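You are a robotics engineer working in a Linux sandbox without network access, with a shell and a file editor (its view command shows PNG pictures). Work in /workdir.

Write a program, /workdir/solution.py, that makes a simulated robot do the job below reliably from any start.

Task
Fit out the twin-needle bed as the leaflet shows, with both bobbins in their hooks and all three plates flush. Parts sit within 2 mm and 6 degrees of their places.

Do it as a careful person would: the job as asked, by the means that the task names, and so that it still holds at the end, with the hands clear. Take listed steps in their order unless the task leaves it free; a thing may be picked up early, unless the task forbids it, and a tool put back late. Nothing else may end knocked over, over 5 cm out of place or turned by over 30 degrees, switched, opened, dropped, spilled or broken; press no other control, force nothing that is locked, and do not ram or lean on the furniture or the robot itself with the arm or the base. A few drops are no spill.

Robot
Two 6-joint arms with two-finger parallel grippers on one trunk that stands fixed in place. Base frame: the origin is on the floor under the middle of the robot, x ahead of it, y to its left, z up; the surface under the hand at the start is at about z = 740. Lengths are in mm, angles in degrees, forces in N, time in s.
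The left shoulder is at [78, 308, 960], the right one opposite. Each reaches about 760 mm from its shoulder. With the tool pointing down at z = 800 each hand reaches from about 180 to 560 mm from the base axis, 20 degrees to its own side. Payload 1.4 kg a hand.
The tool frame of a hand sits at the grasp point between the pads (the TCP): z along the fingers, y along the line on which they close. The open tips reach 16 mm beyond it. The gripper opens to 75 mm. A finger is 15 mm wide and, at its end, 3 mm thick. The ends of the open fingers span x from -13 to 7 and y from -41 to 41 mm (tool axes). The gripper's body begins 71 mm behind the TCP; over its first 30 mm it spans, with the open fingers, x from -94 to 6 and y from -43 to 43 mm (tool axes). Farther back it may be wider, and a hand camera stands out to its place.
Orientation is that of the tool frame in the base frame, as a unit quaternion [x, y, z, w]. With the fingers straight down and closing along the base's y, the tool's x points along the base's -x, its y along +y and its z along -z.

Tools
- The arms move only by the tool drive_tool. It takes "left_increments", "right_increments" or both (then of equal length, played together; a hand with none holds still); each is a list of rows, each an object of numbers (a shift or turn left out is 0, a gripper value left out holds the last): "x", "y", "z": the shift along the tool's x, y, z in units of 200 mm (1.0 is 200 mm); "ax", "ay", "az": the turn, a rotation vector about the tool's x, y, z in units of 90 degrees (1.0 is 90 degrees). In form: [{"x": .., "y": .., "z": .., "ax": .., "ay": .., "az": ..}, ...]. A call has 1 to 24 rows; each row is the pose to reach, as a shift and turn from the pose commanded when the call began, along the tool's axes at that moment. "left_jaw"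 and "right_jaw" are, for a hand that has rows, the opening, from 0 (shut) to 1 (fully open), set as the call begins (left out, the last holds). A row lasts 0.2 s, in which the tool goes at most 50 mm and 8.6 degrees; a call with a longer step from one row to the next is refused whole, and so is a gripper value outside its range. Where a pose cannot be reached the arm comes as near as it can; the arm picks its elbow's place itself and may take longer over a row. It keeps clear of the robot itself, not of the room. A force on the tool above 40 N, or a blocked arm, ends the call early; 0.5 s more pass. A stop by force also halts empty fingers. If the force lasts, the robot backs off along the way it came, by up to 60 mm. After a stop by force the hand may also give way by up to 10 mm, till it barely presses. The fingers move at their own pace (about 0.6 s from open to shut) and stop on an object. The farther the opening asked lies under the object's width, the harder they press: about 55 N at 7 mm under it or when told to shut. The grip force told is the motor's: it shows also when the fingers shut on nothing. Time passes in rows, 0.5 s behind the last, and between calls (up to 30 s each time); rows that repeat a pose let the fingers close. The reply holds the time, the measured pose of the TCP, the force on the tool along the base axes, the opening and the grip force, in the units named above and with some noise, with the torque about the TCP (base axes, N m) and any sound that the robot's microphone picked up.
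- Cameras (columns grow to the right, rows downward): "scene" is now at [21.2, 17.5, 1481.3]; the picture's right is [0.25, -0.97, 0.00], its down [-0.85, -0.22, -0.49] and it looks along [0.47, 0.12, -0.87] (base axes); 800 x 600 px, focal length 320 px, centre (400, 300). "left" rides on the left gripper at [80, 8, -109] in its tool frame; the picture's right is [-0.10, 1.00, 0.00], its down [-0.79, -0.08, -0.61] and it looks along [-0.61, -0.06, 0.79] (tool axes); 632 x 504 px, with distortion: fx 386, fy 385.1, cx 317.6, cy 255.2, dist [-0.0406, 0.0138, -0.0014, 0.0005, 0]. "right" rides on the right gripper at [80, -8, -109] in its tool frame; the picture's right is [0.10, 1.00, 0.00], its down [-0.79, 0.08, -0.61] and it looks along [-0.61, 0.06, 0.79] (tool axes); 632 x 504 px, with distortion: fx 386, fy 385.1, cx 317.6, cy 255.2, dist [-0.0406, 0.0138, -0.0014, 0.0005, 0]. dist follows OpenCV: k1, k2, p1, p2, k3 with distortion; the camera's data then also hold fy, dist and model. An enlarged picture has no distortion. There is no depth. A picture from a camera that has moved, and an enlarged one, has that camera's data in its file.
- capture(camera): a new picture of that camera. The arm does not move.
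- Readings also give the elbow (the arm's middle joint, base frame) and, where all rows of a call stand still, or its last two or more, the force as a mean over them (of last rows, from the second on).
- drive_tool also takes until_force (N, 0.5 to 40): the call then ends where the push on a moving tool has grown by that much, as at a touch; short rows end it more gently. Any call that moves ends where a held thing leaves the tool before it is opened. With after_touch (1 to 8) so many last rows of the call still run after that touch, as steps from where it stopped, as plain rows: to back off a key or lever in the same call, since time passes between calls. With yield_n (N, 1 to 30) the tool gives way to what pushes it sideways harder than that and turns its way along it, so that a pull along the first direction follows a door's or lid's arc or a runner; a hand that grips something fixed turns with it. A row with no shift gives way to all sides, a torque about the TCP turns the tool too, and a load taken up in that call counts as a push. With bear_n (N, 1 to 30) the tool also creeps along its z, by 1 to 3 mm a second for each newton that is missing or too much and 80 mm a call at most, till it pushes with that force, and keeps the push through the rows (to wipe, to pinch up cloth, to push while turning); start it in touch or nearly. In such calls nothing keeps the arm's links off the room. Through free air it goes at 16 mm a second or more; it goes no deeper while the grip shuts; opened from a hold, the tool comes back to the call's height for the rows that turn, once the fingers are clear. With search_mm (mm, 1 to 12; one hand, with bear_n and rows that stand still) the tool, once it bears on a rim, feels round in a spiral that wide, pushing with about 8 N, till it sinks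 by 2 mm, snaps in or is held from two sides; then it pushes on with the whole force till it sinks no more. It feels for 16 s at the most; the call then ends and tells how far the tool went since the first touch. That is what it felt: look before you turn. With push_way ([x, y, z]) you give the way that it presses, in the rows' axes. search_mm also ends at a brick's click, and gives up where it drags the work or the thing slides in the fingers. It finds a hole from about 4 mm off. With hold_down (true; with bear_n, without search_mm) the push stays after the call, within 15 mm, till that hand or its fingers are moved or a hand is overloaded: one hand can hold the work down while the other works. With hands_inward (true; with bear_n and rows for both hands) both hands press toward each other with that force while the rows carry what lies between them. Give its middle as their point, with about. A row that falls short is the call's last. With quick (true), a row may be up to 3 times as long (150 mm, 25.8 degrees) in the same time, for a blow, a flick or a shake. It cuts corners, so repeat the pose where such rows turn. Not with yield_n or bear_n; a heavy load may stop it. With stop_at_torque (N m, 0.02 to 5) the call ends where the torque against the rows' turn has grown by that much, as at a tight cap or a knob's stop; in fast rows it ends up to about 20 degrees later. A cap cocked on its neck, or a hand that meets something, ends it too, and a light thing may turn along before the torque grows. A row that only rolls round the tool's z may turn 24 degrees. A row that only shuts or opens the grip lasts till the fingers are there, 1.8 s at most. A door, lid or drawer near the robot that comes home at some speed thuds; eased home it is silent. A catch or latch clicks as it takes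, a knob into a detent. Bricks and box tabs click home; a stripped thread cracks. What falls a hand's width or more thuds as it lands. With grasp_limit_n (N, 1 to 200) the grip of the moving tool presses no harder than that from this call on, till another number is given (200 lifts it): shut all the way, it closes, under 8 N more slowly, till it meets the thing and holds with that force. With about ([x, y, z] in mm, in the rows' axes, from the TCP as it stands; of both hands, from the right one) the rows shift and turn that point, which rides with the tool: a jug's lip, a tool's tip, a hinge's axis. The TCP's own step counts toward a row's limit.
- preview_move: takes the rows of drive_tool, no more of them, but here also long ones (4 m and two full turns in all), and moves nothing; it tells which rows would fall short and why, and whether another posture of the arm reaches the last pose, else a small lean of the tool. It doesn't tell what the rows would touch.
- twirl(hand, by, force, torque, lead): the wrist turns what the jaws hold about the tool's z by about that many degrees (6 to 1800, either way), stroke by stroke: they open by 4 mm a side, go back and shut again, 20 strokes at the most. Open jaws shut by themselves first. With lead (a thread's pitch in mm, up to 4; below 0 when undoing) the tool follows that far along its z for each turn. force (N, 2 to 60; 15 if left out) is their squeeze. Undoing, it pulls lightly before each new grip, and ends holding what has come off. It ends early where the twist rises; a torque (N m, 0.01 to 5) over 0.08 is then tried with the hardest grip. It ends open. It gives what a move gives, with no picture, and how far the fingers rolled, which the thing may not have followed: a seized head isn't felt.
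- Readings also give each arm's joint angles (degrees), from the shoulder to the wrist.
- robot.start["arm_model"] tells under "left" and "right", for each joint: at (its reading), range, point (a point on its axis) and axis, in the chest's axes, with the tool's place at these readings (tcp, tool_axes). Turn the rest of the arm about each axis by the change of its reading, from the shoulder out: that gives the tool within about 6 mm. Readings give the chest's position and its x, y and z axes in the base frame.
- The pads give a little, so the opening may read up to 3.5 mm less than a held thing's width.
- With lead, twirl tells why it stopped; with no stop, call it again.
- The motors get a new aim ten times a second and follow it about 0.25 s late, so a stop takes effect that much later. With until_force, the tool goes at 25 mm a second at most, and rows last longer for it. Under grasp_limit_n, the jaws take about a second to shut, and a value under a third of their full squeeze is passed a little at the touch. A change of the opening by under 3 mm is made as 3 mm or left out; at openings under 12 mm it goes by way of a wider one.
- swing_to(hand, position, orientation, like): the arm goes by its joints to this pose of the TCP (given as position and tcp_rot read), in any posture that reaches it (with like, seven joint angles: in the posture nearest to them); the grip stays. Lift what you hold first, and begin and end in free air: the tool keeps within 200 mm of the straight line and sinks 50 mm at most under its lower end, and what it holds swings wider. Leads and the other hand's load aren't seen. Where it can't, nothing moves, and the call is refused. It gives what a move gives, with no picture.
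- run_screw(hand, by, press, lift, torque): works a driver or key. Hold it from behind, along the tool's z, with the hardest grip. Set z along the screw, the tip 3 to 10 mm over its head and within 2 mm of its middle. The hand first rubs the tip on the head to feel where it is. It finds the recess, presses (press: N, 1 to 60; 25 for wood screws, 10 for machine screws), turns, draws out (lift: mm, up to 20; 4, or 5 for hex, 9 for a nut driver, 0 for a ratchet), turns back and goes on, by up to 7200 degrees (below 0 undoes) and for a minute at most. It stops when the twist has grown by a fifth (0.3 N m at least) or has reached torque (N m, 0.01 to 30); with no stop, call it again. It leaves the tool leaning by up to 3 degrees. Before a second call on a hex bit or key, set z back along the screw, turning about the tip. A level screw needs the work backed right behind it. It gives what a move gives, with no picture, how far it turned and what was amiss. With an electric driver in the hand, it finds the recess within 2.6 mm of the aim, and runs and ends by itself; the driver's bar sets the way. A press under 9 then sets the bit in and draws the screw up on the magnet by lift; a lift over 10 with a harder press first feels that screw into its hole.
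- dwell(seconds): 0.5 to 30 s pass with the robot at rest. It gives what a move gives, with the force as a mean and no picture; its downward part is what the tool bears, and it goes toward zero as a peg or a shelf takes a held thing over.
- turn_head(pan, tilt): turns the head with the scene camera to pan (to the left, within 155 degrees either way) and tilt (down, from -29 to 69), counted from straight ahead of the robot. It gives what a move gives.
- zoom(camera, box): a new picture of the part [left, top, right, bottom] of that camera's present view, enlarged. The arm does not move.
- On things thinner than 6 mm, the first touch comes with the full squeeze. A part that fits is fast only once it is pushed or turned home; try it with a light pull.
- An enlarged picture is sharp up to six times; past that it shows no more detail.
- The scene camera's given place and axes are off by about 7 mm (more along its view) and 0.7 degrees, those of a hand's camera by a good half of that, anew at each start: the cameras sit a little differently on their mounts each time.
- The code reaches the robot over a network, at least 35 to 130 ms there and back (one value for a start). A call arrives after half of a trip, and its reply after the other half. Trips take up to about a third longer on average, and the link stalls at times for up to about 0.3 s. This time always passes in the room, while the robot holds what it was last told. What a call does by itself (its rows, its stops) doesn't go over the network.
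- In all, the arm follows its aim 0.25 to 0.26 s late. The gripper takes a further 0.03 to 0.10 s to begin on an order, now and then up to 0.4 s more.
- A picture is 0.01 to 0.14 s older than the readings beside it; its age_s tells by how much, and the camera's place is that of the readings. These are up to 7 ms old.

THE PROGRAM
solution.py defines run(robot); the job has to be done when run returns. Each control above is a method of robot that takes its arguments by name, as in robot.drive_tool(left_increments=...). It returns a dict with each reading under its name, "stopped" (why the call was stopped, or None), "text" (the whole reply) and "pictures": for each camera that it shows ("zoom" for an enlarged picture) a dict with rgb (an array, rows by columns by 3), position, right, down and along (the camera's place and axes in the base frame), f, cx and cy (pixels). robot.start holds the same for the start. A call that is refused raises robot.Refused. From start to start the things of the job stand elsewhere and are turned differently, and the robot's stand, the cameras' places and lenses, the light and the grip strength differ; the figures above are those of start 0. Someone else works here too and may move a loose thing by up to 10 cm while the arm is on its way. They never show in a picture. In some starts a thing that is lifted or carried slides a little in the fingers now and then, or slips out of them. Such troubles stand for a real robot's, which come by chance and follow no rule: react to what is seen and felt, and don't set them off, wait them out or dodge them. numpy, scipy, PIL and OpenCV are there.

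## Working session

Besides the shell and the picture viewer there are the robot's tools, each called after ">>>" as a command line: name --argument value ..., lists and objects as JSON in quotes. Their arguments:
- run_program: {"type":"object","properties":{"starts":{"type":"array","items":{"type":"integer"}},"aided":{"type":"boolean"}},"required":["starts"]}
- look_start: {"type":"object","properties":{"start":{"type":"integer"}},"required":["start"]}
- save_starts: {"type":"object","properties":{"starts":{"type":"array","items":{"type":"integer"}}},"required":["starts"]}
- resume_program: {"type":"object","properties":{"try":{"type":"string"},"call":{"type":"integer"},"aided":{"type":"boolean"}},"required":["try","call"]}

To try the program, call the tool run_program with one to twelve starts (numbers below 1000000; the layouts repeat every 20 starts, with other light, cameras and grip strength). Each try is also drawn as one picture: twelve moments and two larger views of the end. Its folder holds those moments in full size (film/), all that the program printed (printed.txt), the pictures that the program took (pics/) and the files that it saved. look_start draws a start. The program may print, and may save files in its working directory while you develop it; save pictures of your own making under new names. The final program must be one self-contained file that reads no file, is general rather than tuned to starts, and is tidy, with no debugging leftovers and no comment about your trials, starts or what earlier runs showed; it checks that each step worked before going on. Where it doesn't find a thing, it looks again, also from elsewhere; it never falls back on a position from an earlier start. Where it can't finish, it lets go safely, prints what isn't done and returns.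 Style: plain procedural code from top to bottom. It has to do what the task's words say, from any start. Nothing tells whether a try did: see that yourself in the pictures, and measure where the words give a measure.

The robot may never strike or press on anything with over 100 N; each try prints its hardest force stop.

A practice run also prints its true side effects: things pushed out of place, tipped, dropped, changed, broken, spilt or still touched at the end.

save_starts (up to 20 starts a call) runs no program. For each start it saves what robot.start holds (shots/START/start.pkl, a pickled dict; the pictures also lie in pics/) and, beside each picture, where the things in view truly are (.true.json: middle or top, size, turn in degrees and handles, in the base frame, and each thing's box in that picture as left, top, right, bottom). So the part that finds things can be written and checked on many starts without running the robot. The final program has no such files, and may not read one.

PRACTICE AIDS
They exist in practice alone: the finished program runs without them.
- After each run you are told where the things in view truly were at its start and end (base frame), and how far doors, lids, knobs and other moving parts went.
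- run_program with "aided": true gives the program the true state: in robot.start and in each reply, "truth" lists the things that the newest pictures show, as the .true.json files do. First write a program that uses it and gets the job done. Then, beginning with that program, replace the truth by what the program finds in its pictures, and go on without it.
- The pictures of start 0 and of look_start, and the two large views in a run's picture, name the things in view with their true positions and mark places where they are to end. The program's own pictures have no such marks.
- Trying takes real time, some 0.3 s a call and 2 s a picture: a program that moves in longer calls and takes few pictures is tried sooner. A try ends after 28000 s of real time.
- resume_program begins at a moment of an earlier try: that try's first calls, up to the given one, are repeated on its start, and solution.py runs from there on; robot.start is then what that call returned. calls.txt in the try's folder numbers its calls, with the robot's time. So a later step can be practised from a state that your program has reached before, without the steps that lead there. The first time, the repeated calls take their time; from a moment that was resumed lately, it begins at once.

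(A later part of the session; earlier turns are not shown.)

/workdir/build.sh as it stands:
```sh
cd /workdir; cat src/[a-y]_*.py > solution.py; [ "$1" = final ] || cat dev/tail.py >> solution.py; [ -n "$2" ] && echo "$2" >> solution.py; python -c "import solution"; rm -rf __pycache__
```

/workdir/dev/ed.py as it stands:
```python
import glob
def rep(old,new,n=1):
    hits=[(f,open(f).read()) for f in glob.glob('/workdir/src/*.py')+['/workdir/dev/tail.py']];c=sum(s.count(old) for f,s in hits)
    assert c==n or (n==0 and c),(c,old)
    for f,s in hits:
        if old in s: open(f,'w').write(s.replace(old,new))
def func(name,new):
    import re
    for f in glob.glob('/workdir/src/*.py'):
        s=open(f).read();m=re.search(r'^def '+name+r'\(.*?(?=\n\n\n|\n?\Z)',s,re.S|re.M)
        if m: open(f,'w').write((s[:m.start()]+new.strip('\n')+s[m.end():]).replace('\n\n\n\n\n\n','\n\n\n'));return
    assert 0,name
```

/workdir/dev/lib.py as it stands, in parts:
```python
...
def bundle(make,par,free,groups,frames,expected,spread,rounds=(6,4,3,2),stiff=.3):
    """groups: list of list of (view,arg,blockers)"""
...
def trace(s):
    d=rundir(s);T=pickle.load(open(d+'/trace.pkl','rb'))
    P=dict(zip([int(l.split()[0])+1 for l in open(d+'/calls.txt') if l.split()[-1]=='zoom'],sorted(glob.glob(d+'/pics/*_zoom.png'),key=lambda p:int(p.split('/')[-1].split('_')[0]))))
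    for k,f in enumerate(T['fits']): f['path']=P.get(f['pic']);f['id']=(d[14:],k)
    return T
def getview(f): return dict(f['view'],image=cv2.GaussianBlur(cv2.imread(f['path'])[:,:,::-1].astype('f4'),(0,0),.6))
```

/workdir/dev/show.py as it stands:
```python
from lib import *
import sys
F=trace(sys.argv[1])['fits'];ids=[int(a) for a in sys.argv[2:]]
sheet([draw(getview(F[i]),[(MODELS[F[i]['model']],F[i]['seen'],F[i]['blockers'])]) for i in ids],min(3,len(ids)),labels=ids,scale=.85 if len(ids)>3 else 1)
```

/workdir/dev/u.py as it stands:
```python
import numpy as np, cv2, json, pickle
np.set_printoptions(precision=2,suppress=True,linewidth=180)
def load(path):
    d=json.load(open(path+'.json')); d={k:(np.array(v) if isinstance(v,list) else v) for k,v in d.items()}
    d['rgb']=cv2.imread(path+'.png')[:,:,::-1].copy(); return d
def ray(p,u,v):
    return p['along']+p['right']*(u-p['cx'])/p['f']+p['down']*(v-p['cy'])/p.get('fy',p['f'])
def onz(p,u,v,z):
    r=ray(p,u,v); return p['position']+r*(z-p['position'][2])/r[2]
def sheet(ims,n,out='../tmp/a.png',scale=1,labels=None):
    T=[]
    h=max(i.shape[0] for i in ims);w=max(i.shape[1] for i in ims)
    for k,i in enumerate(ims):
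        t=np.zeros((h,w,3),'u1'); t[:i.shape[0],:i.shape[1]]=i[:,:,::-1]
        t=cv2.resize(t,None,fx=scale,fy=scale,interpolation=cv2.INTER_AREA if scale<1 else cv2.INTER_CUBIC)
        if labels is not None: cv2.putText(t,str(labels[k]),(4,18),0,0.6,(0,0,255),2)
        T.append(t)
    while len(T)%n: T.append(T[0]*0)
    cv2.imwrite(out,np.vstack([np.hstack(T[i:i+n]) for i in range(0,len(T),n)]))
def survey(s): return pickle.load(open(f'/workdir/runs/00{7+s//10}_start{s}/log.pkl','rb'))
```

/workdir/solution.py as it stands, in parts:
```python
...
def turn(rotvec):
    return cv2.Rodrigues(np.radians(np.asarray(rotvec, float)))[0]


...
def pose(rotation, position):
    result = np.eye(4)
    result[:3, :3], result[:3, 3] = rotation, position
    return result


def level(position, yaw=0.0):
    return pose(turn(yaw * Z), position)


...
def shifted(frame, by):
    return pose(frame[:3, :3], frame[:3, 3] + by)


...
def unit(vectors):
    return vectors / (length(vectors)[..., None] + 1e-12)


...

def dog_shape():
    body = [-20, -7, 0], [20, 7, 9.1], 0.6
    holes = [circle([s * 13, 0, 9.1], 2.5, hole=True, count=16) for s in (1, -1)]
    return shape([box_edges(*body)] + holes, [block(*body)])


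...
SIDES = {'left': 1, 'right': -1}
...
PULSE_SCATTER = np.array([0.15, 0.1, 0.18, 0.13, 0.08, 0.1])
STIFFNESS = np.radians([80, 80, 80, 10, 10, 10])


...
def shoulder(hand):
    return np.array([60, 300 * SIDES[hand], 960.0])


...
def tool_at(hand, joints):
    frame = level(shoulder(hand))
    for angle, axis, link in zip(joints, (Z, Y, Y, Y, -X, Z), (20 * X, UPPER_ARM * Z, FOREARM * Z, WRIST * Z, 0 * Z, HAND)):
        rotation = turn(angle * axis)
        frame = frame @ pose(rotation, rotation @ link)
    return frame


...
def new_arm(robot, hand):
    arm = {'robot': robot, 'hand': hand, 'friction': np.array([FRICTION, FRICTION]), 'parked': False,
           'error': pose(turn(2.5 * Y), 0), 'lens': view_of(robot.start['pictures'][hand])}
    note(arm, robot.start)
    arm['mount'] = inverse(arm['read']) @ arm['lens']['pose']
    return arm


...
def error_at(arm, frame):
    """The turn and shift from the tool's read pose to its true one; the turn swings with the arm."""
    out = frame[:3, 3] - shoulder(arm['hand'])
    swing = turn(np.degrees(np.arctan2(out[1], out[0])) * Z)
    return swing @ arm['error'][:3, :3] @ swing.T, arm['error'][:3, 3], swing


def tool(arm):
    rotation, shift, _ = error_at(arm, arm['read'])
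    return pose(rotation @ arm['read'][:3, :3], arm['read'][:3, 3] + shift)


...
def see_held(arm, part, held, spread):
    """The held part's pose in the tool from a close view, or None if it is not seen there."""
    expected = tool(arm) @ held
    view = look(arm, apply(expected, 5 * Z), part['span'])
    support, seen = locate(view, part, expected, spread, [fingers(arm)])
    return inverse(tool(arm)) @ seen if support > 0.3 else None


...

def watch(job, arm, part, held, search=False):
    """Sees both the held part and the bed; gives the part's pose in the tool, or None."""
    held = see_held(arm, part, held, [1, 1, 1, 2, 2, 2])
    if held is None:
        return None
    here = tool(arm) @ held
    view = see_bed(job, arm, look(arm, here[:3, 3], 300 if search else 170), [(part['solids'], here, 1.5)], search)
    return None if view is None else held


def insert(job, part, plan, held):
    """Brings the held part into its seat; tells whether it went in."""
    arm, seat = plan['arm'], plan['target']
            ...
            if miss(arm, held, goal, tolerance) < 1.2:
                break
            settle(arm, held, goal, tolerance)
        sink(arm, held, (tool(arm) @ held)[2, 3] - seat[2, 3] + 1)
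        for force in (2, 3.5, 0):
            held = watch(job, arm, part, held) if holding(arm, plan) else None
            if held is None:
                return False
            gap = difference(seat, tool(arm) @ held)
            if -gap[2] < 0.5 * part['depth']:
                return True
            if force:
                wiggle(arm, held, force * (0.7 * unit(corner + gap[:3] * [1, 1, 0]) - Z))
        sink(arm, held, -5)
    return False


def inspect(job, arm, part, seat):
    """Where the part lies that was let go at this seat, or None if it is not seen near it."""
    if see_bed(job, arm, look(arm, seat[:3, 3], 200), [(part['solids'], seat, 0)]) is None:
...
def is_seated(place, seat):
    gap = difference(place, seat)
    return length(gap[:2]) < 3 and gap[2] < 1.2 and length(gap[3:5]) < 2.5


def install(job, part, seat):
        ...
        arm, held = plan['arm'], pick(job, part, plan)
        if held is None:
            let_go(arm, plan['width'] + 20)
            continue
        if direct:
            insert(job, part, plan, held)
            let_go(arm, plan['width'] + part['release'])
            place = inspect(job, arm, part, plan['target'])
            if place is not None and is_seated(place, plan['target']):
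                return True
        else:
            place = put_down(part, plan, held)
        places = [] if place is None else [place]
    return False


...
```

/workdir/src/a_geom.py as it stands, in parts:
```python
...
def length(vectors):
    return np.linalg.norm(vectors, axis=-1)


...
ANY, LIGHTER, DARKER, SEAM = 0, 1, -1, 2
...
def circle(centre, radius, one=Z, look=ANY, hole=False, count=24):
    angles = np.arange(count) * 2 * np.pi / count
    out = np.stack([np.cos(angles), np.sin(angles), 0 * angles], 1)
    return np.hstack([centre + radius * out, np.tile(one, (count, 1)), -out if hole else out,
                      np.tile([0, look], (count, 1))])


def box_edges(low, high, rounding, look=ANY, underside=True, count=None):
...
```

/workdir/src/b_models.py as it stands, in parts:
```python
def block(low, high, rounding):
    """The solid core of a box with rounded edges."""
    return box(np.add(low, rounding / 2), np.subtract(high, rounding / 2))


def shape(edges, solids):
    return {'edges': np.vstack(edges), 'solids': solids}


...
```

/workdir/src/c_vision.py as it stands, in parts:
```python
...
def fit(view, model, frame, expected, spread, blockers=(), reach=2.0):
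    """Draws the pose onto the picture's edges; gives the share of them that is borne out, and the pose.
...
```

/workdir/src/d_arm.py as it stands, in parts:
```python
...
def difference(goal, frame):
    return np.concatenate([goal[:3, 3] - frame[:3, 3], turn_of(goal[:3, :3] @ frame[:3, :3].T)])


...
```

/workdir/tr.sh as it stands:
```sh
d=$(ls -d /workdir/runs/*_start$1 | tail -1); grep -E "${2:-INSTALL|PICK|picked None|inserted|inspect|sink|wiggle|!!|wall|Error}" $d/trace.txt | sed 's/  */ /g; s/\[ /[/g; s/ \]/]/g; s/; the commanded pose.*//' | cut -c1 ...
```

View /workdir/tmp/a.png

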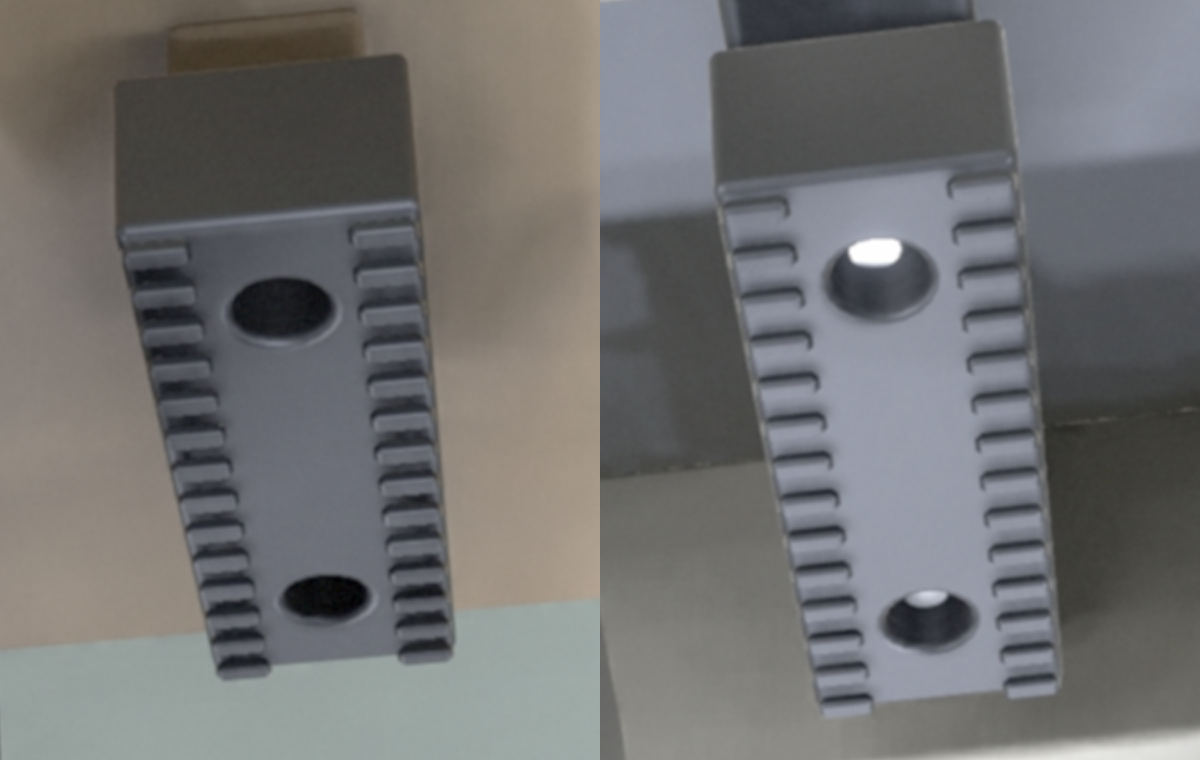

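```bash
cd /workdir/dev && python - <<'E'
from ed import *
func('circle','''def circle(centre, radius, one=Z, look=ANY, hole=False, rounding=0.0, count=24):
    angles = np.arange(count) * 2 * np.pi / count
    out = np.stack([np.cos(angles), np.sin(angles), 0 * angles], 1)
    two = -out if hole else out
    return np.hstack([centre + radius * out - rounding * (one + two), np.tile(one, (count, 1)), two,
                      np.tile([rounding, look], (count, 1))])''')
E
cat > t20.py <<'E'
from lib import *
def make(p,arg):
    body=[-p['L'],-p['W'],0],[p['L'],p['W'],p['H']],p['r']
    holes=[circle([s*13,0,p['H']],p['h'],hole=True,rounding=p['hr'],count=24) for s in (1,-1)]
    return shape([box_edges(*body,count=14)]+holes,[block(*body)])
for S in ([0],[5],[0,5]):
  F=[f for s in S for k,f in enumerate(trace(s)['fits']) if f['model']=='feed dog' and f['support']>.45 and (f['by']!='see_held' or k%7==0)]
  p=dict(L=20.,W=7.,H=9.1,r=.6,h=2.45,hr=.4)
  fr=bundle(make,p,list(p),[[(getview(f),0,f['blockers'])] for f in F],[f['seen'] for f in F],[f['seen'] for f in F],np.array([5,5,5,2,2,2]),rounds=(4,3,2,2,2))
for f,g in zip(F,fr): print(f['id'],f['by'],difference(g,f['seen']),difference(g,f['expected']))
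E
python t20.py
```

```text
support 0.606 med 0.31 {'L': 20.15, 'W': 7.03, 'H': 9.14, 'r': 0.39, 'h': 2.67, 'hr': -0.36}
support 0.631 med 0.3 {'L': 19.66, 'W': 7.01, 'H': 9.37, 'r': 0.17, 'h': 2.5, 'hr': 0.1}
support 0.603 med 0.33 {'L': 20.03, 'W': 7.02, 'H': 9.03, 'r': 0.12, 'h': 2.69, 'hr': -0.53}
('012_start0', 2) pick [-0.38 -1.34 -1.65 -0.36  0.6   0.02] [-2.46 12.11 -6.24  3.24  6.05  2.13]
('012_start0', 3) pick [-0.14 -1.02 -0.89 -0.11  0.02  0.  ] [ 0.52 -0.89  0.33 -0.03  0.7   0.25]
('012_start0', 4) pick [-0.16 -1.16 -0.85 -0.12 -0.03  0.  ] [-0.65 -2.04 -0.5  -0.34 -0.03 -0.05]
('012_start0', 21) see_held [ 0.96 -0.07 -0.72 -0.2  -0.08 -0.03] [ 0.7  -0.02 -0.54 -0.    0.03 -0.13]
('012_start0', 35) see_held [ 2.35 -0.13 -1.69 -0.05 -0.58  0.2 ] [ 2.24 -0.12 -1.61  0.02 -0.56  0.21]
('012_start0', 48) inspect [ 3.08 -0.17 -2.73 -0.54 -0.97  0.08] [ 1.67  0.1  -1.28 -0.29 -0.75 -0.11]
('012_start0', 49) pick [ 2.28 -0.22 -2.16 -0.13 -0.63  0.  ] [ 3.21 -0.12 -4.53 -0.32 -0.95 -0.07]
('012_start0', 50) pick [ 1.95 -0.07 -1.46  0.12 -0.35  0.06] [ 1.49 -0.18 -1.41  0.19 -0.42  0.12]
('012_start0', 51) pick [ 2.24 -0.19 -1.39  0.23 -0.41  0.09] [ 1.73  0.03 -1.23 -0.07 -0.37  0.09]
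('012_start0', 56) see_held [ 2.07  0.05 -1.29  0.56 -0.41  0.01] [ 1.36  0.03 -0.85  0.19 -0.06 -0.17]
('012_start0', 70) see_held [ 2.41 -0.16 -1.46 -0.14 -0.52  0.14] [ 2.57 -0.07 -1.57 -0.05 -0.45 -0.19]
('012_start0', 84) see_held [ 0.95 -0.05 -0.62 -0.3  -0.06 -0.07] [ 1.   -0.01 -0.67  0.02 -0.38  0.01]
('012_start0', 98) see_held [ 0.9  -0.06 -0.61 -0.29 -0.07 -0.06] [ 0.91 -0.07 -0.62 -0.31 -0.1  -0.09]
('012_start5', 2) pick [ 0.55 -0.98 -0.74 -0.11  0.01  0.01] [ 4.74  3.56 10.62 -1.69  2.02  3.68]
('012_start5', 3) pick [ 1.19 -2.25 -1.42 -0.38 -0.14  0.06] [ 1.1  -0.61 -0.36  0.11  0.27  0.19]
('012_start5', 4) pick [ 1.23 -2.28 -1.06 -0.47 -0.21  0.08] [ 0.46 -1.32 -0.35  0.02 -0.02 -0.29]
('012_start5', 5) pick [ 2.17 -4.07 -1.87 -0.83 -0.64  0.41] [ 2.72 -2.37 -1.65 -0.73 -0.27  0.57]
('012_start5', 6) pick [ 1.47 -2.76 -1.28 -0.58 -0.17  0.04] [ 1.01 -5.37 -1.69 -0.77 -0.75  0.25]
('012_start5', 7) pick [ 1.63 -3.15 -1.45 -0.84  0.12  0.2 ] [ 2.39 -1.29 -1.56 -0.68  0.09  0.12]
('012_start5', 14) see_held [ 2.25 -0.14 -0.95  0.04 -0.31  0.14] [ 1.82 -0.14 -0.7  -0.25 -0.36 -0.07]
('012_start5', 28) see_held [ 2.25 -0.11 -0.97  0.04 -0.3   0.17] [ 1.37 -0.08 -0.62 -0.27 -0.19 -0.07]
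('012_start5', 42) see_held [ 2.29 -0.12 -1.    0.01 -0.34  0.16] [ 2.37 -0.09 -1.03  0.13 -0.35  0.05]
('012_start5', 56) see_held [ 2.24 -0.1  -1.    0.06 -0.32  0.14] [ 1.66 -0.07 -0.76 -0.02 -0.24 -0.12]
('012_start5', 70) see_held [ 2.41 -0.11 -1.08 -0.04 -0.39  0.14] [ 2.6  -0.12 -1.15 -0.04 -0.47  0.1 ]
('012_start5', 84) see_held [ 2.39 -0.12 -1.08 -0.06 -0.42  0.16] [ 2.77 -0.17 -1.24 -0.28 -0.44  0.12]
```

```bash
cd /workdir/dev && cat > t20.py <<'E'
from lib import *
def make(p,arg=0):
    body=[-p['L'],-p['W'],0],[p['L'],p['W'],p['H']],p['r']
    holes=[circle([s*13,0,p['H']],p['h'],hole=True,rounding=p['hr'],count=24) for s in (1,-1)]
    return shape([box_edges(*body,count=14)]+holes,[block(*body)])
for r,h,hr in [(.6,2.45,.4),(.5,2.4,.5),(.4,2.4,.4),(.3,2.4,.3),(.3,2.5,0),(.2,2.5,0)]:
  m=make(dict(L=20.,W=7.,H=9.,r=r,h=h,hr=hr));out=[]
  for s,ids in((0,[48]),(0,range(5,46)),(5,range(8,60))):
    T=trace(s)['fits'];D=[];U=[]
    for i in ids:
        f=T[i]
        if f['model']!='feed dog':continue
        v=getview(f);u,g=fit(v,m,f['seen'],f['seen'],[3,3,3,2,2,2],f['blockers'],reach=.5)
        D.append(length(g[:3,3]-v['pose'][:3,3]));U.append(u)
    out.append(difference(g,f['expected']) if len(ids)==1 else np.array([np.mean(U),np.mean(D),np.std(D)]))
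  print(r,h,hr,*out)
E
python t20.py
```

```text
0.6 2.45 0.4 [-1.7   0.23  1.8  -0.13  0.3  -0.62] [  0.53 147.56   1.11] [  0.56 148.69   0.87]
0.5 2.4 0.5 [-1.54  0.22  1.67 -0.12  0.29 -0.65] [  0.52 147.64   0.95] [  0.57 148.82   0.92]
0.4 2.4 0.4 [-1.23  0.23  1.38 -0.04  0.21 -0.54] [  0.52 148.03   0.9 ] [  0.56 149.13   0.97]
0.3 2.4 0.3 [-0.83  0.27  1.    0.04  0.13 -0.41] [  0.55 148.7    0.7 ] [  0.55 149.46   1.08]
0.3 2.5 0 [-0.63  0.24  0.8  -0.08  0.05 -0.4 ] [  0.55 148.12   0.83] [  0.56 149.4    0.98]
0.2 2.5 0 [ 0.17  0.23  0.08  0.03 -0.22 -0.12] [  0.54 148.47   0.82] [  0.56 149.78   1.01]
```

```bash
cd /workdir/dev && python - <<'E'
from ed import *
func('dog_shape','''def dog_shape():
    body = [-20, -7, 0], [20, 7, 9], 0.25
    holes = [circle([s * 13, 0, 9], 2.5, hole=True, count=20) for s in (1, -1)]
    return shape([box_edges(*body, count=14)] + holes, [block(*body)])''')
rep("STIFFNESS = np.radians([80, 80, 80, 10, 10, 10])","STIFFNESS = np.radians([80, 80, 80, 10, 10, 10])\nBACKLASH = 0.19")
func('note','''def bearing(hand, frame):
    out = frame[:3, 3] - shoulder(hand)
    return np.degrees(np.arctan2(out[1], out[0]))


def note(arm, reply):
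    """Takes the readings; the arm follows its first motor only once the backlash is taken up."""
    hand, side = arm['hand'], SIDES[arm['hand']]
    joints = np.delete(reply[hand + '_joint angles'], 2) * [0, 1, 1, 1, side, -side] + [0, 0, -13.76, 13.76, -90 * side, 0]
    read = pose(Rotation.from_quat(reply[hand + '_tcp_rot']).as_matrix(), reply[hand + '_position'])
    motor = bearing(hand, read) - bearing(hand, tool_at(hand, joints))
    joints[0] = np.clip(arm['joints'][0], motor - BACKLASH, motor + BACKLASH)
    arm.update(joints=joints, width=reply[hand + '_width'],
               read=level(shoulder(hand), joints[0] - motor) @ shifted(read, -shoulder(hand)))''')
rep("'parked': False,\n","'parked': False, 'joints': np.zeros(6),\n")
rep("""    out = frame[:3, 3] - shoulder(arm['hand'])
    swing = turn(np.degrees(np.arctan2(out[1], out[0])) * Z)
""","""    swing = turn(bearing(arm['hand'], frame) * Z)
""")
rep("""def watch(job, arm, part, held, search=False):
    \"\"\"Sees both the held part and the bed; gives the part's pose in the tool, or None.\"\"\"
    held = see_held(arm, part, held, [1, 1, 1, 2, 2, 2])
    if held is None:
        return None
""","""def watch(job, arm, part, held, search=False):
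    \"\"\"Sees both the held part and the bed; gives the part's pose in the tool, or None.

    A picture tells a part's distance least well, so that is kept unless the part has slid.
    \"\"\"
    seen = see_held(arm, part, held, [1, 1, 1, 2, 2, 2])
    if seen is None:
        return None
    eye = arm['mount'][:3, 3]
    kept = pose(seen[:3, :3], eye + unit(seen[:3, 3] - eye) * length(held[:3, 3] - eye))
    held = kept if length(kept[:3, 3] - held[:3, 3]) < 0.7 else seen
""")
rep("""            gap = difference(seat, tool(arm) @ held)
            if -gap[2] < 0.5 * part['depth']:
                return True
            if force:
""","""            gap = difference(seat, tool(arm) @ held)
            if -gap[2] < 0.5 * part['depth']:
                return True
            if not corner.any():
                sight = (held - arm['mount'])[:3, 3]
                held = shifted(held, sight * np.clip(gap[2] + part['depth'], -1.5, 1.5) / (tool(arm)[2, :3] @ sight))
                gap = difference(seat, tool(arm) @ held)
                if length(gap[:2]) > 0.8:
                    break
            if force:
""")
E
cd .. && sh build.sh dev "STEPS = STEPS[2:]; _i = install; install = lambda *a: _i(*a) or True" && sed -i 's/    for _ in range(4):\n        if not places/XX/' solution.py && python - <<'E'
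s=open('/workdir/solution.py').read()
s=s.replace("""            if place is not None and is_seated(place, plan['target']):""","""            if place is not None:""")
open('/workdir/solution.py','w').write(s)
E
```

```text
(no output)
```

>>> run_program --starts '[0,18]'

```text
start 0: the program ran to its end; ended at 433 s after 324 calls; force stops 0; side effects: none; picture: runs/013_start0/film.png
truly, at the start (base frame, mm): topstitch bobbin middle [446.0, -135.0, 762.0], turned -98.0 degrees; hook cover middle [406.0, 342.0, 765.0], turned 3.0 degrees; topstitch bobbin middle [506.0, -142.0, 762.0], turned -98.0 degrees; hook cover middle [506.0, 347.0, 765.0], turned 3.0 degrees; twin feed dog middle [387.0, -127.0, 762.0], turned -8.0 degrees; brass throat plate middle [316.0, 338.0, 759.0], turned 3.0 degrees; edge guide middle [322.0, -117.0, 758.0], turned -98.0 degrees; plate board middle [416.0, 343.0, 748.0], turned -87.0 degrees; bobbin board middle [411.0, -130.0, 750.0], turned -98.0 degrees
truly, at the end (base frame, mm): topstitch bobbin middle [446.0, -134.0, 762.0], turned -98.0 degrees; hook cover middle [406.0, 342.0, 765.0], turned 3.0 degrees; topstitch bobbin middle [506.0, -142.0, 762.0], turned -98.0 degrees; hook cover middle [506.0, 347.0, 765.0], turned 3.0 degrees; twin feed dog middle [550.0, 110.0, 794.0], turned 90.0 degrees; brass throat plate middle [550.0, 110.0, 798.0], turned -90.0 degrees; edge guide middle [491.0, 60.0, 809.0], turned -90.0 degrees; plate board middle [416.0, 343.0, 748.0], turned -87.0 degrees; tension disc middle [550.0, -515.0, 759.0], turned -90.0 degrees; tension disc middle [610.0, -515.0, 759.0], turned -90.0 degrees; bobbin board middle [411.0, -130.0, 750.0], turned -98.0 degrees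; disc board middle [610.0, -575.0, 750.0], turned -90.0 degrees; felt washer middle [670.0, -515.0, 759.0], turned -90.0 degrees
truly, parts that move: blue kit box lid flap turns from 90 (shut) to 0 (open) degrees: 0 at the start, 0 to 0 on the way, 0 at the end
The bed is fitted out.

start 18: the program ran to its end; ended at 487 s after 386 calls; force stops 0; side effects: none; picture: runs/013_start18/film.png
truly, at the start (base frame, mm): topstitch bobbin middle [423.0, -68.0, 762.0], turned -113.0 degrees; hook cover middle [423.0, 412.0, 765.0], turned 4.0 degrees; topstitch bobbin middle [479.0, -91.0, 762.0], turned -113.0 degrees; hook cover middle [523.0, 419.0, 765.0], turned 4.0 degrees; twin feed dog middle [368.0, -45.0, 762.0], turned -23.0 degrees; brass throat plate middle [333.0, 406.0, 759.0], turned 4.0 degrees; edge guide middle [308.0, -19.0, 758.0], turned -113.0 degrees; bobbin board middle [391.0, -54.0, 750.0], turned -113.0 degrees; plate board middle [433.0, 413.0, 748.0], turned -86.0 degrees
truly, at the end (base frame, mm): topstitch bobbin middle [423.0, -68.0, 762.0], turned -113.0 degrees; hook cover middle [549.0, 211.0, 806.0], turned -90.0 degrees; topstitch bobbin middle [479.0, -91.0, 762.0], turned -113.0 degrees; hook cover middle [523.0, 419.0, 765.0], turned 4.0 degrees; twin feed dog middle [381.0, -51.0, 756.0], turned 177.0 degrees; brass throat plate middle [550.0, 160.0, 798.0], turned -90.0 degrees; edge guide middle [491.0, 110.0, 809.0], turned -91.0 degrees; plate board middle [433.0, 413.0, 748.0], turned -86.0 degrees; tension disc middle [550.0, -465.0, 759.0], turned -90.0 degrees; tension disc middle [610.0, -465.0, 759.0], turned -90.0 degrees; disc board middle [610.0, -525.0, 750.0], turned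 -90.0 degrees; felt washer middle [670.0, -465.0, 759.0], turned -90.0 degrees; bobbin board middle [391.0, -54.0, 750.0], turned -113.0 degrees
truly, parts that move: blue kit box lid flap turns from 90 (shut) to 0 (open) degrees: 0 at the start, 0 to 0 on the way, 0 at the end
The bed is fitted out.
```

```bash
cd /workdir && sh tr.sh 0 "INSTALL|PICK|picked None|inserted|inspect|sink|wiggle|!!|wall|found"; sh tr.sh 18 "INSTALL|PICK|picked None|inserted|inspect|sink|wiggle|!!|wall|found"
```

```text
 14 9 INSTALL feed dog
 21 9 found feed dog [([382.0, -125.0, 758.0], 81, 0)]
 21 9 PICK feed dog left cost 33 lean 22 w 14 [382.16 -124.53 758.01] -99 [545.7 112.13 790.] 0
 33 34 !! STOPPED drive_tool stopped in row 6 (left hand): the held thing left the tool
 34 35 inserted False
 37 40 inspect None
 45 45 found feed dog [([386.0, -125.0, 756.0], 76, 0)]
 45 45 PICK feed dog left cost 64 lean 34 w 14 [385.71 -125.33 756.13] -104 [545.7 112.13 790.] 0
 69 84 sink 10.3 -> [-0.42 0.25 -8.2 0.33 0.47 0.11]
 71 84 inserted True
 75 89 inspect [-0.96 0.17 0.95 0.17 -0.3 0.17]
 75 89 INSTALL throat plate
 83 93 found throat plate [([314.0, 343.0, 753.0], 93, 0)]
 83 93 PICK throat plate left cost 37 lean 26 w 34 [314. 343.15 752.67] 93 [545.7 112.13 797.] 0
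 104 125 sink 9.5 -> [-1.33 0.55 -5.3 0.34 0.56 0.06]
 108 130 wiggle [1. -1. -2.] -> [1.95 -0.41 -3.1 -0.2 -0.33 -0.13]
 110 130 inserted True
 114 136 inspect [1.48 -0.3 -0.8 0.24 -0.82 0.11]
 114 136 INSTALL hook cover
 122 140 found hook cover [([504.0, 351.0, 755.0], 93, 0), ([403.0, 346.0, 755.0], 93, 0), ([539.0, 65.0, 807.0], 0, 0), ([546.0, 157.0, 798.0], 1, 0)]
 122 140 PICK hook cover left cost 41 lean 30 w 11 [546.45 156.97 798.17] 1 [545.67 61.23 797.] 0
 136 164 picked None
 146 173 found hook cover [([504.0, 351.0, 755.0], 93, 0), ([403.0, 346.0, 755.0], 93, 0), ([539.0, 65.0, 807.0], 0, 0), ([547.0, 157.0, 798.0], 1, 0)]
 146 173 PICK hook cover left cost 44 lean 30 w 11 [546.57 157.01 798.02] 1 [545.67 61.23 797.] 0
 157 196 picked None
 167 205 found hook cover [([504.0, 351.0, 755.0], 93, 0), ([404.0, 346.0, 755.0], 93, 0), ([539.0, 65.0, 807.0], 0, 0), ([546.0, 157.0, 798.0], 1, 0)]
 167 205 PICK hook cover left cost 48 lean 34 w 11 [546.25 156.9 798.44] 1 [545.67 61.23 797.] 0
 180 228 picked None
 190 238 found hook cover [([504.0, 351.0, 755.0], 93, 0), ([403.0, 346.0, 755.0], 93, 0), ([539.0, 65.0, 807.0], 0, 0), ([546.0, 157.0, 798.0], 1, 0)]
 190 238 PICK hook cover left cost 43 lean 30 w 11 [546.31 156.92 798.37] 1 [545.67 61.23 797.] 0
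 194 248 picked None
 196 253 INSTALL hook cover
 204 257 found hook cover [([504.0, 351.0, 755.0], 93, 0), ([404.0, 347.0, 755.0], 93, 0), ([546.0, 157.0, 798.0], 1, 0)]
 204 257 PICK hook cover left cost 31 lean 26 w 11 [546.32 156.92 798.34] 1 [545.73 163.03 797.] 0
 214 278 picked None
 224 287 found hook cover [([504.0, 351.0, 755.0], 93, 0), ([404.0, 347.0, 754.0], 93, 0), ([546.0, 157.0, 798.0], 1, 0)]
 224 287 PICK hook cover left cost 30 lean 26 w 11 [546.38 156.93 798.27] 1 [545.73 163.03 797.] 0
 228 298 picked None
 238 307 found hook cover [([504.0, 351.0, 754.0], 93, 0), ([404.0, 346.0, 755.0], 93, 0), ([546.0, 157.0, 798.0], 1, 0)]
 238 307 PICK hook cover left cost 33 lean 30 w 11 [546.4 156.95 798.23] 1 [545.73 163.03 797.] 0
 250 328 picked None
 260 338 found hook cover [([504.0, 351.0, 755.0], 93, 0), ([404.0, 346.0, 755.0], 93, 0), ([546.0, 157.0, 798.0], 1, 0)]
 260 338 PICK hook cover left cost 33 lean 30 w 11 [546.28 156.9 798.4] 1 [545.73 163.03 797.] 0
 273 361 picked None
 275 366 INSTALL edge guide
 283 370 found edge guide [([315.0, -115.0, 755.0], 82, 0)]
 283 370 PICK edge guide left cost 31 lean 22 w 53 [315.44 -114.74 755.06] 82 [486.67 62.17 801.] 90
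 313 418 sink 11.3 -> [-0.62 0.35 -3.6 0.23 0.45 0.08]
 317 423 wiggle [1.4 0.1 -2.] -> [1.4 -0.46 -6.3 0.11 -0.11 0.1]
 319 423 inserted True
 323 428 inspect [1.09 -0.59 -0.57 0.15 -0.85 -0.22]
 324 433 wall 400 cpu 55
 14 9 INSTALL feed dog
 21 9 found feed dog [([357.0, -53.0, 756.0], 67, 0)]
 21 9 PICK feed dog left cost 21 lean 14 w 14 [357.14 -52.71 756.24] -113 [539.33 151.57 790.] 0
 33 35 !! STOPPED drive_tool stopped in row 6 (left hand): the held thing left the tool
 34 35 inserted False
 37 40 inspect None
 45 46 found feed dog []
 52 46 found feed dog []
 59 46 found feed dog []
 59 46 INSTALL throat plate
 66 46 found throat plate [([325.0, 400.0, 755.0], 94, 0)]
 66 46 PICK throat plate left cost 24 lean 18 w 34 [324.76 400.14 754.76] 94 [539.33 151.57 797.] 0
 92 95 sink 8.7 -> [-1.62 0.46 -5.7 0.1 0.69 0.19]
 96 100 wiggle [1.3 -0.6 -2.] -> [2.88 -1.05 -2.6 -0. -0.24 -0.1]
 98 100 inserted True
 102 105 inspect [1.52 -0.33 -1.01 -0. -0.54 -0.01]
 102 105 INSTALL hook cover
 110 110 found hook cover [([516.0, 413.0, 754.0], 94, 0), ([415.0, 406.0, 755.0], 94, 0), ([531.0, 104.0, 809.0], 1, 0)]
 110 110 PICK hook cover left cost 27 lean 22 w 11 [531.26 103.75 809.5] 1 [539.14 100.67 797.] 0
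 146 164 picked None
 156 173 found hook cover [([516.0, 413.0, 754.0], 94, 0), ([415.0, 406.0, 755.0], 94, 0), ([531.0, 104.0, 810.0], 1, 0)]
 156 173 PICK hook cover left cost 36 lean 30 w 11 [531.22 103.74 809.56] 1 [539.14 100.67 797.] 0
 160 184 picked None
 170 194 found hook cover [([516.0, 413.0, 754.0], 94, 0), ([415.0, 406.0, 755.0], 94, 0), ([531.0, 104.0, 809.0], 1, 0)]
 170 194 PICK hook cover left cost 30 lean 26 w 11 [531.27 103.75 809.49] 1 [539.14 100.67 797.] 0
 199 239 picked None
 209 248 found hook cover [([516.0, 413.0, 754.0], 94, 0), ([415.0, 406.0, 755.0], 94, 0), ([531.0, 104.0, 810.0], 1, 0)]
 209 248 PICK hook cover left cost 34 lean 30 w 11 [531.2 103.75 809.58] 1 [539.14 100.67 797.] 0
 242 297 picked None
 244 302 INSTALL hook cover
 252 307 found hook cover [([516.0, 413.0, 754.0], 94, 0), ([415.0, 406.0, 755.0], 94, 0)]
 252 307 PICK hook cover left cost 28 lean 18 w 11 [415.1 405.8 754.74] 94 [539.53 202.47 797.] 0
 288 360 sink 7.2 -> [-1.14 0.2 -3.8 0.12 0.47 0.07]
 292 365 wiggle [1.2 -0.8 -2.] -> [1.15 -1.35 -0.6 -0.18 0.01 -0.34]
 294 365 inserted True
 298 370 inspect [-0.63 -0.26 1.02 -0.75 3.49 -0.18]
 298 370 INSTALL edge guide
 306 375 found edge guide [([296.0, -26.0, 753.0], 69, 0)]
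 306 375 PICK edge guide left cost 17 lean 14 w 53 [295.52 -26.08 753.07] 69 [480.14 101.8 801.] 90
 318 400 !! STOPPED drive_tool stopped in row 9 (left hand): the held thing left the tool
 319 400 inserted False
 323 405 inspect None
 331 410 found edge guide [([354.0, 11.0, 741.0], 73, 0)]
 331 410 PICK edge guide left cost 16 lean 14 w 53 [354.05 10.71 740.66] 73 [480.14 101.8 801.] 90
 334 421 picked None
 344 431 found edge guide [([303.0, 88.0, 740.0], 46, 0)]
 344 431 PICK edge guide left cost 16 lean 14 w 53 [302.94 87.9 740.03] 46 [480.14 101.8 801.] 90
 367 466 sink 11.7 -> [-1.24 0.21 -5.3 0.21 0.57 0.03]
 370 468 sink -5 -> [1.69 -0.48 6.1 -0.21 -0.82 0.01]
 379 477 sink 10.8 -> [-2.02 0.54 -9.2 0.23 0.82 0.02]
 381 477 inserted True
 385 482 inspect [-0.69 -0.07 0.93 0.51 1.82 -0.01]
 386 487 wall 452 cpu 62
```

```bash
cd /workdir && sh tr.sh 18 "#.*(plate|cover|guide)|watch|sink|wiggle|jaws" | awk '($1>66&&$1<103)||($1>252&&$1<299)||$1>344' | cut -d' ' -f1,3- | sed 's/pic [0-9]* sup//; s/loc //'
```

```text
 63 #9 throat plate  0.54 [6.95 7.58 1.72 1.17 0.21 0.66]
 65 #10 throat plate  0.51 [-0.09 -0.24 -0.23 0.06 0.53 0.01]
 69 #11 throat plate  0.48 [0.09 0.42 -0.85 0.18 0.23 0.19]
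 71 jaws 0 33.1
 71 #12 throat plate  0.47 [0.14 0.84 -1.34 0.74 0.22 0.23]
 78 #13 throat plate  0.53 [-0.52 0.16 0.89 0.1 0.53 -0.05]
 78 watch [-6.12 -3.57 30.54 1.67 0.35 0.52]
 82 #16 throat plate  0.57 [-0.62 -0.02 0.5 -0.28 -0.02 -0.07]
 82 watch [-0.5 -1.08 10.92 1.3 1.01 -0.42]
 92 #18 throat plate  0.58 [-0.43 0.02 0.37 0.08 0.38 -0.01]
 92 watch [0.03 -0.36 7.66 1.64 1.41 -0.18]
 95 sink 8.7 -> [-1.62 0.46 -5.7 0.1 0.69 0.19]
 95 #20 throat plate  0.56 [-0.06 0. 0.05 -0.63 -0.6 0.11]
 95 watch [-1.57 0.13 2.42 1.19 1.44 -0.08]
 100 wiggle [1.3 -0.6 -2.] -> [2.88 -1.05 -2.6 -0. -0.24 -0.1]
 100 #22 throat plate  0.56 [0.41 0.01 0.16 0.23 -0.96 -0.09]
 100 watch [1.61 -0.27 -0.3 1.46 0.16 -0.13]
 102 jaws 50 50.0
 105 #25 throat plate  0.70 [1.52 -0.33 -1.01 -0. -0.54 -0.01]
 315 #44 hook cover  0.51 [-5.66 6.96 -1.36 0.41 -3.02 0.61]
 317 #45 hook cover  0.47 [0.66 -2.49 0.59 1.66 0.42 0.13]
 330 #46 hook cover  0.52 [-0.65 2. -0.18 -0.17 -0.05 0.3]
 332 #47 hook cover  0.52 [0.07 0.06 0.11 -0.02 0.08 -0.06]
 335 jaws 0 11.6
 335 #48 hook cover  0.58 [-0.18 0.15 0.05 -0.09 -0.25 -0.12]
 343 #49 hook cover  0.58 [0.26 0.05 -0.15 -0.2 0.18 0.07]
 343 watch [3.14 -0.45 34.83 0.61 -0.03 0.87]
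 346 #52 hook cover  0.56 [0.08 -0.08 0.06 0.1 -0.23 -0.06]
 346 watch [-4.08 2.35 7.77 1.65 1.88 -0.11]
 358 #54 hook cover  0.55 [-0.18 -0.03 0.05 0.52 -0.04 0.01]
 358 watch [-0.27 0.21 6.2 1.63 1.1 0.05]
 360 sink 7.2 -> [-1.14 0.2 -3.8 0.12 0.47 0.07]
 360 #56 hook cover  0.57 [0.12 0.02 0.07 -0.87 0.16 -0.01]
 360 watch [-1.29 0.45 2.76 0.86 1.66 0.05]
 365 wiggle [1.2 -0.8 -2.] -> [1.15 -1.35 -0.6 -0.18 0.01 -0.34]
 365 #58 hook cover  0.54 [-0.54 0.09 0.63 -0.09 0.66 0.28]
 365 watch [-0.2 0.09 1.97 0.67 2.29 0.19]
 368 jaws 31 30.6
 370 #61 hook cover  0.63 [-0.63 -0.26 1.02 -0.75 3.49 -0.18]
 440 #69 edge guide  0.65 [0.59 -2. -0.78 -0.12 -0.12 0.44]
 443 #70 edge guide  0.53 [-0.23 -0.81 0.05 0.49 0.43 0.]
 446 #71 edge guide  0.49 [-0.56 -0.85 -0.14 -0.7 -0.45 -0.06]
 448 #72 edge guide  0.50 [0.15 0.27 0.07 -0.14 -0.05 -0.04]
 450 jaws 0 52.2
 450 #73 edge guide  0.49 [-0.69 -0.21 -0.08 -0.05 -0.84 -0.11]
 456 #74 edge guide  0.51 [-0.69 0.08 0.59 -0.25 2.1 -0.57]
 456 watch [-1. -5.35 34.24 -1.96 1.02 -1.89]
 460 #77 edge guide  0.50 [-0.67 0.07 0.64 0.06 0.05 0.01]
 460 watch [0.3 0.94 14.1 0.07 0.29 0.29]
 463 #79 edge guide  0.45 [-0.57 0.03 0.57 0.03 -0.03 -0.01]
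 463 watch [1.36 -0.11 10.73 -0.08 0.23 0.07]
 466 sink 11.7 -> [-1.24 0.21 -5.3 0.21 0.57 0.03]
 466 #81 edge guide  0.47 [-0.54 0.04 0.52 0.04 -0.01 0.01]
 466 watch [0.02 0.21 5.82 0.05 0.78 0.03]
 468 sink -5 -> [1.69 -0.48 6.1 -0.21 -0.82 0.01]
 468 #83 edge guide  0.49 [0.61 -0.04 -0.58 -0. 0.02 -0.]
 468 watch [0.49 -0.55 12.51 -0.16 0.15 0.07]
 474 #85 edge guide  0.45 [0.74 -0.05 -0.61 0.22 0.07 -0.04]
 474 watch [1.05 -0.54 9.84 0.14 0.25 -0.24]
 477 sink 10.8 -> [-2.02 0.54 -9.2 0.23 0.82 0.02]
 477 #87 edge guide  0.48 [0.75 -0.11 -0.74 0.67 0.23 0.75]
 477 watch [-0.87 0.15 1.19 1.09 1.35 0.49]
 479 jaws 69 69.1
 482 #90 edge guide  0.52 [-0.69 -0.07 0.93 0.51 1.82 -0.01]
```

```bash
cd /workdir/dev && python show.py 18 11 18 25 47 54 61 72 79 90
```

```text
(no output)
```

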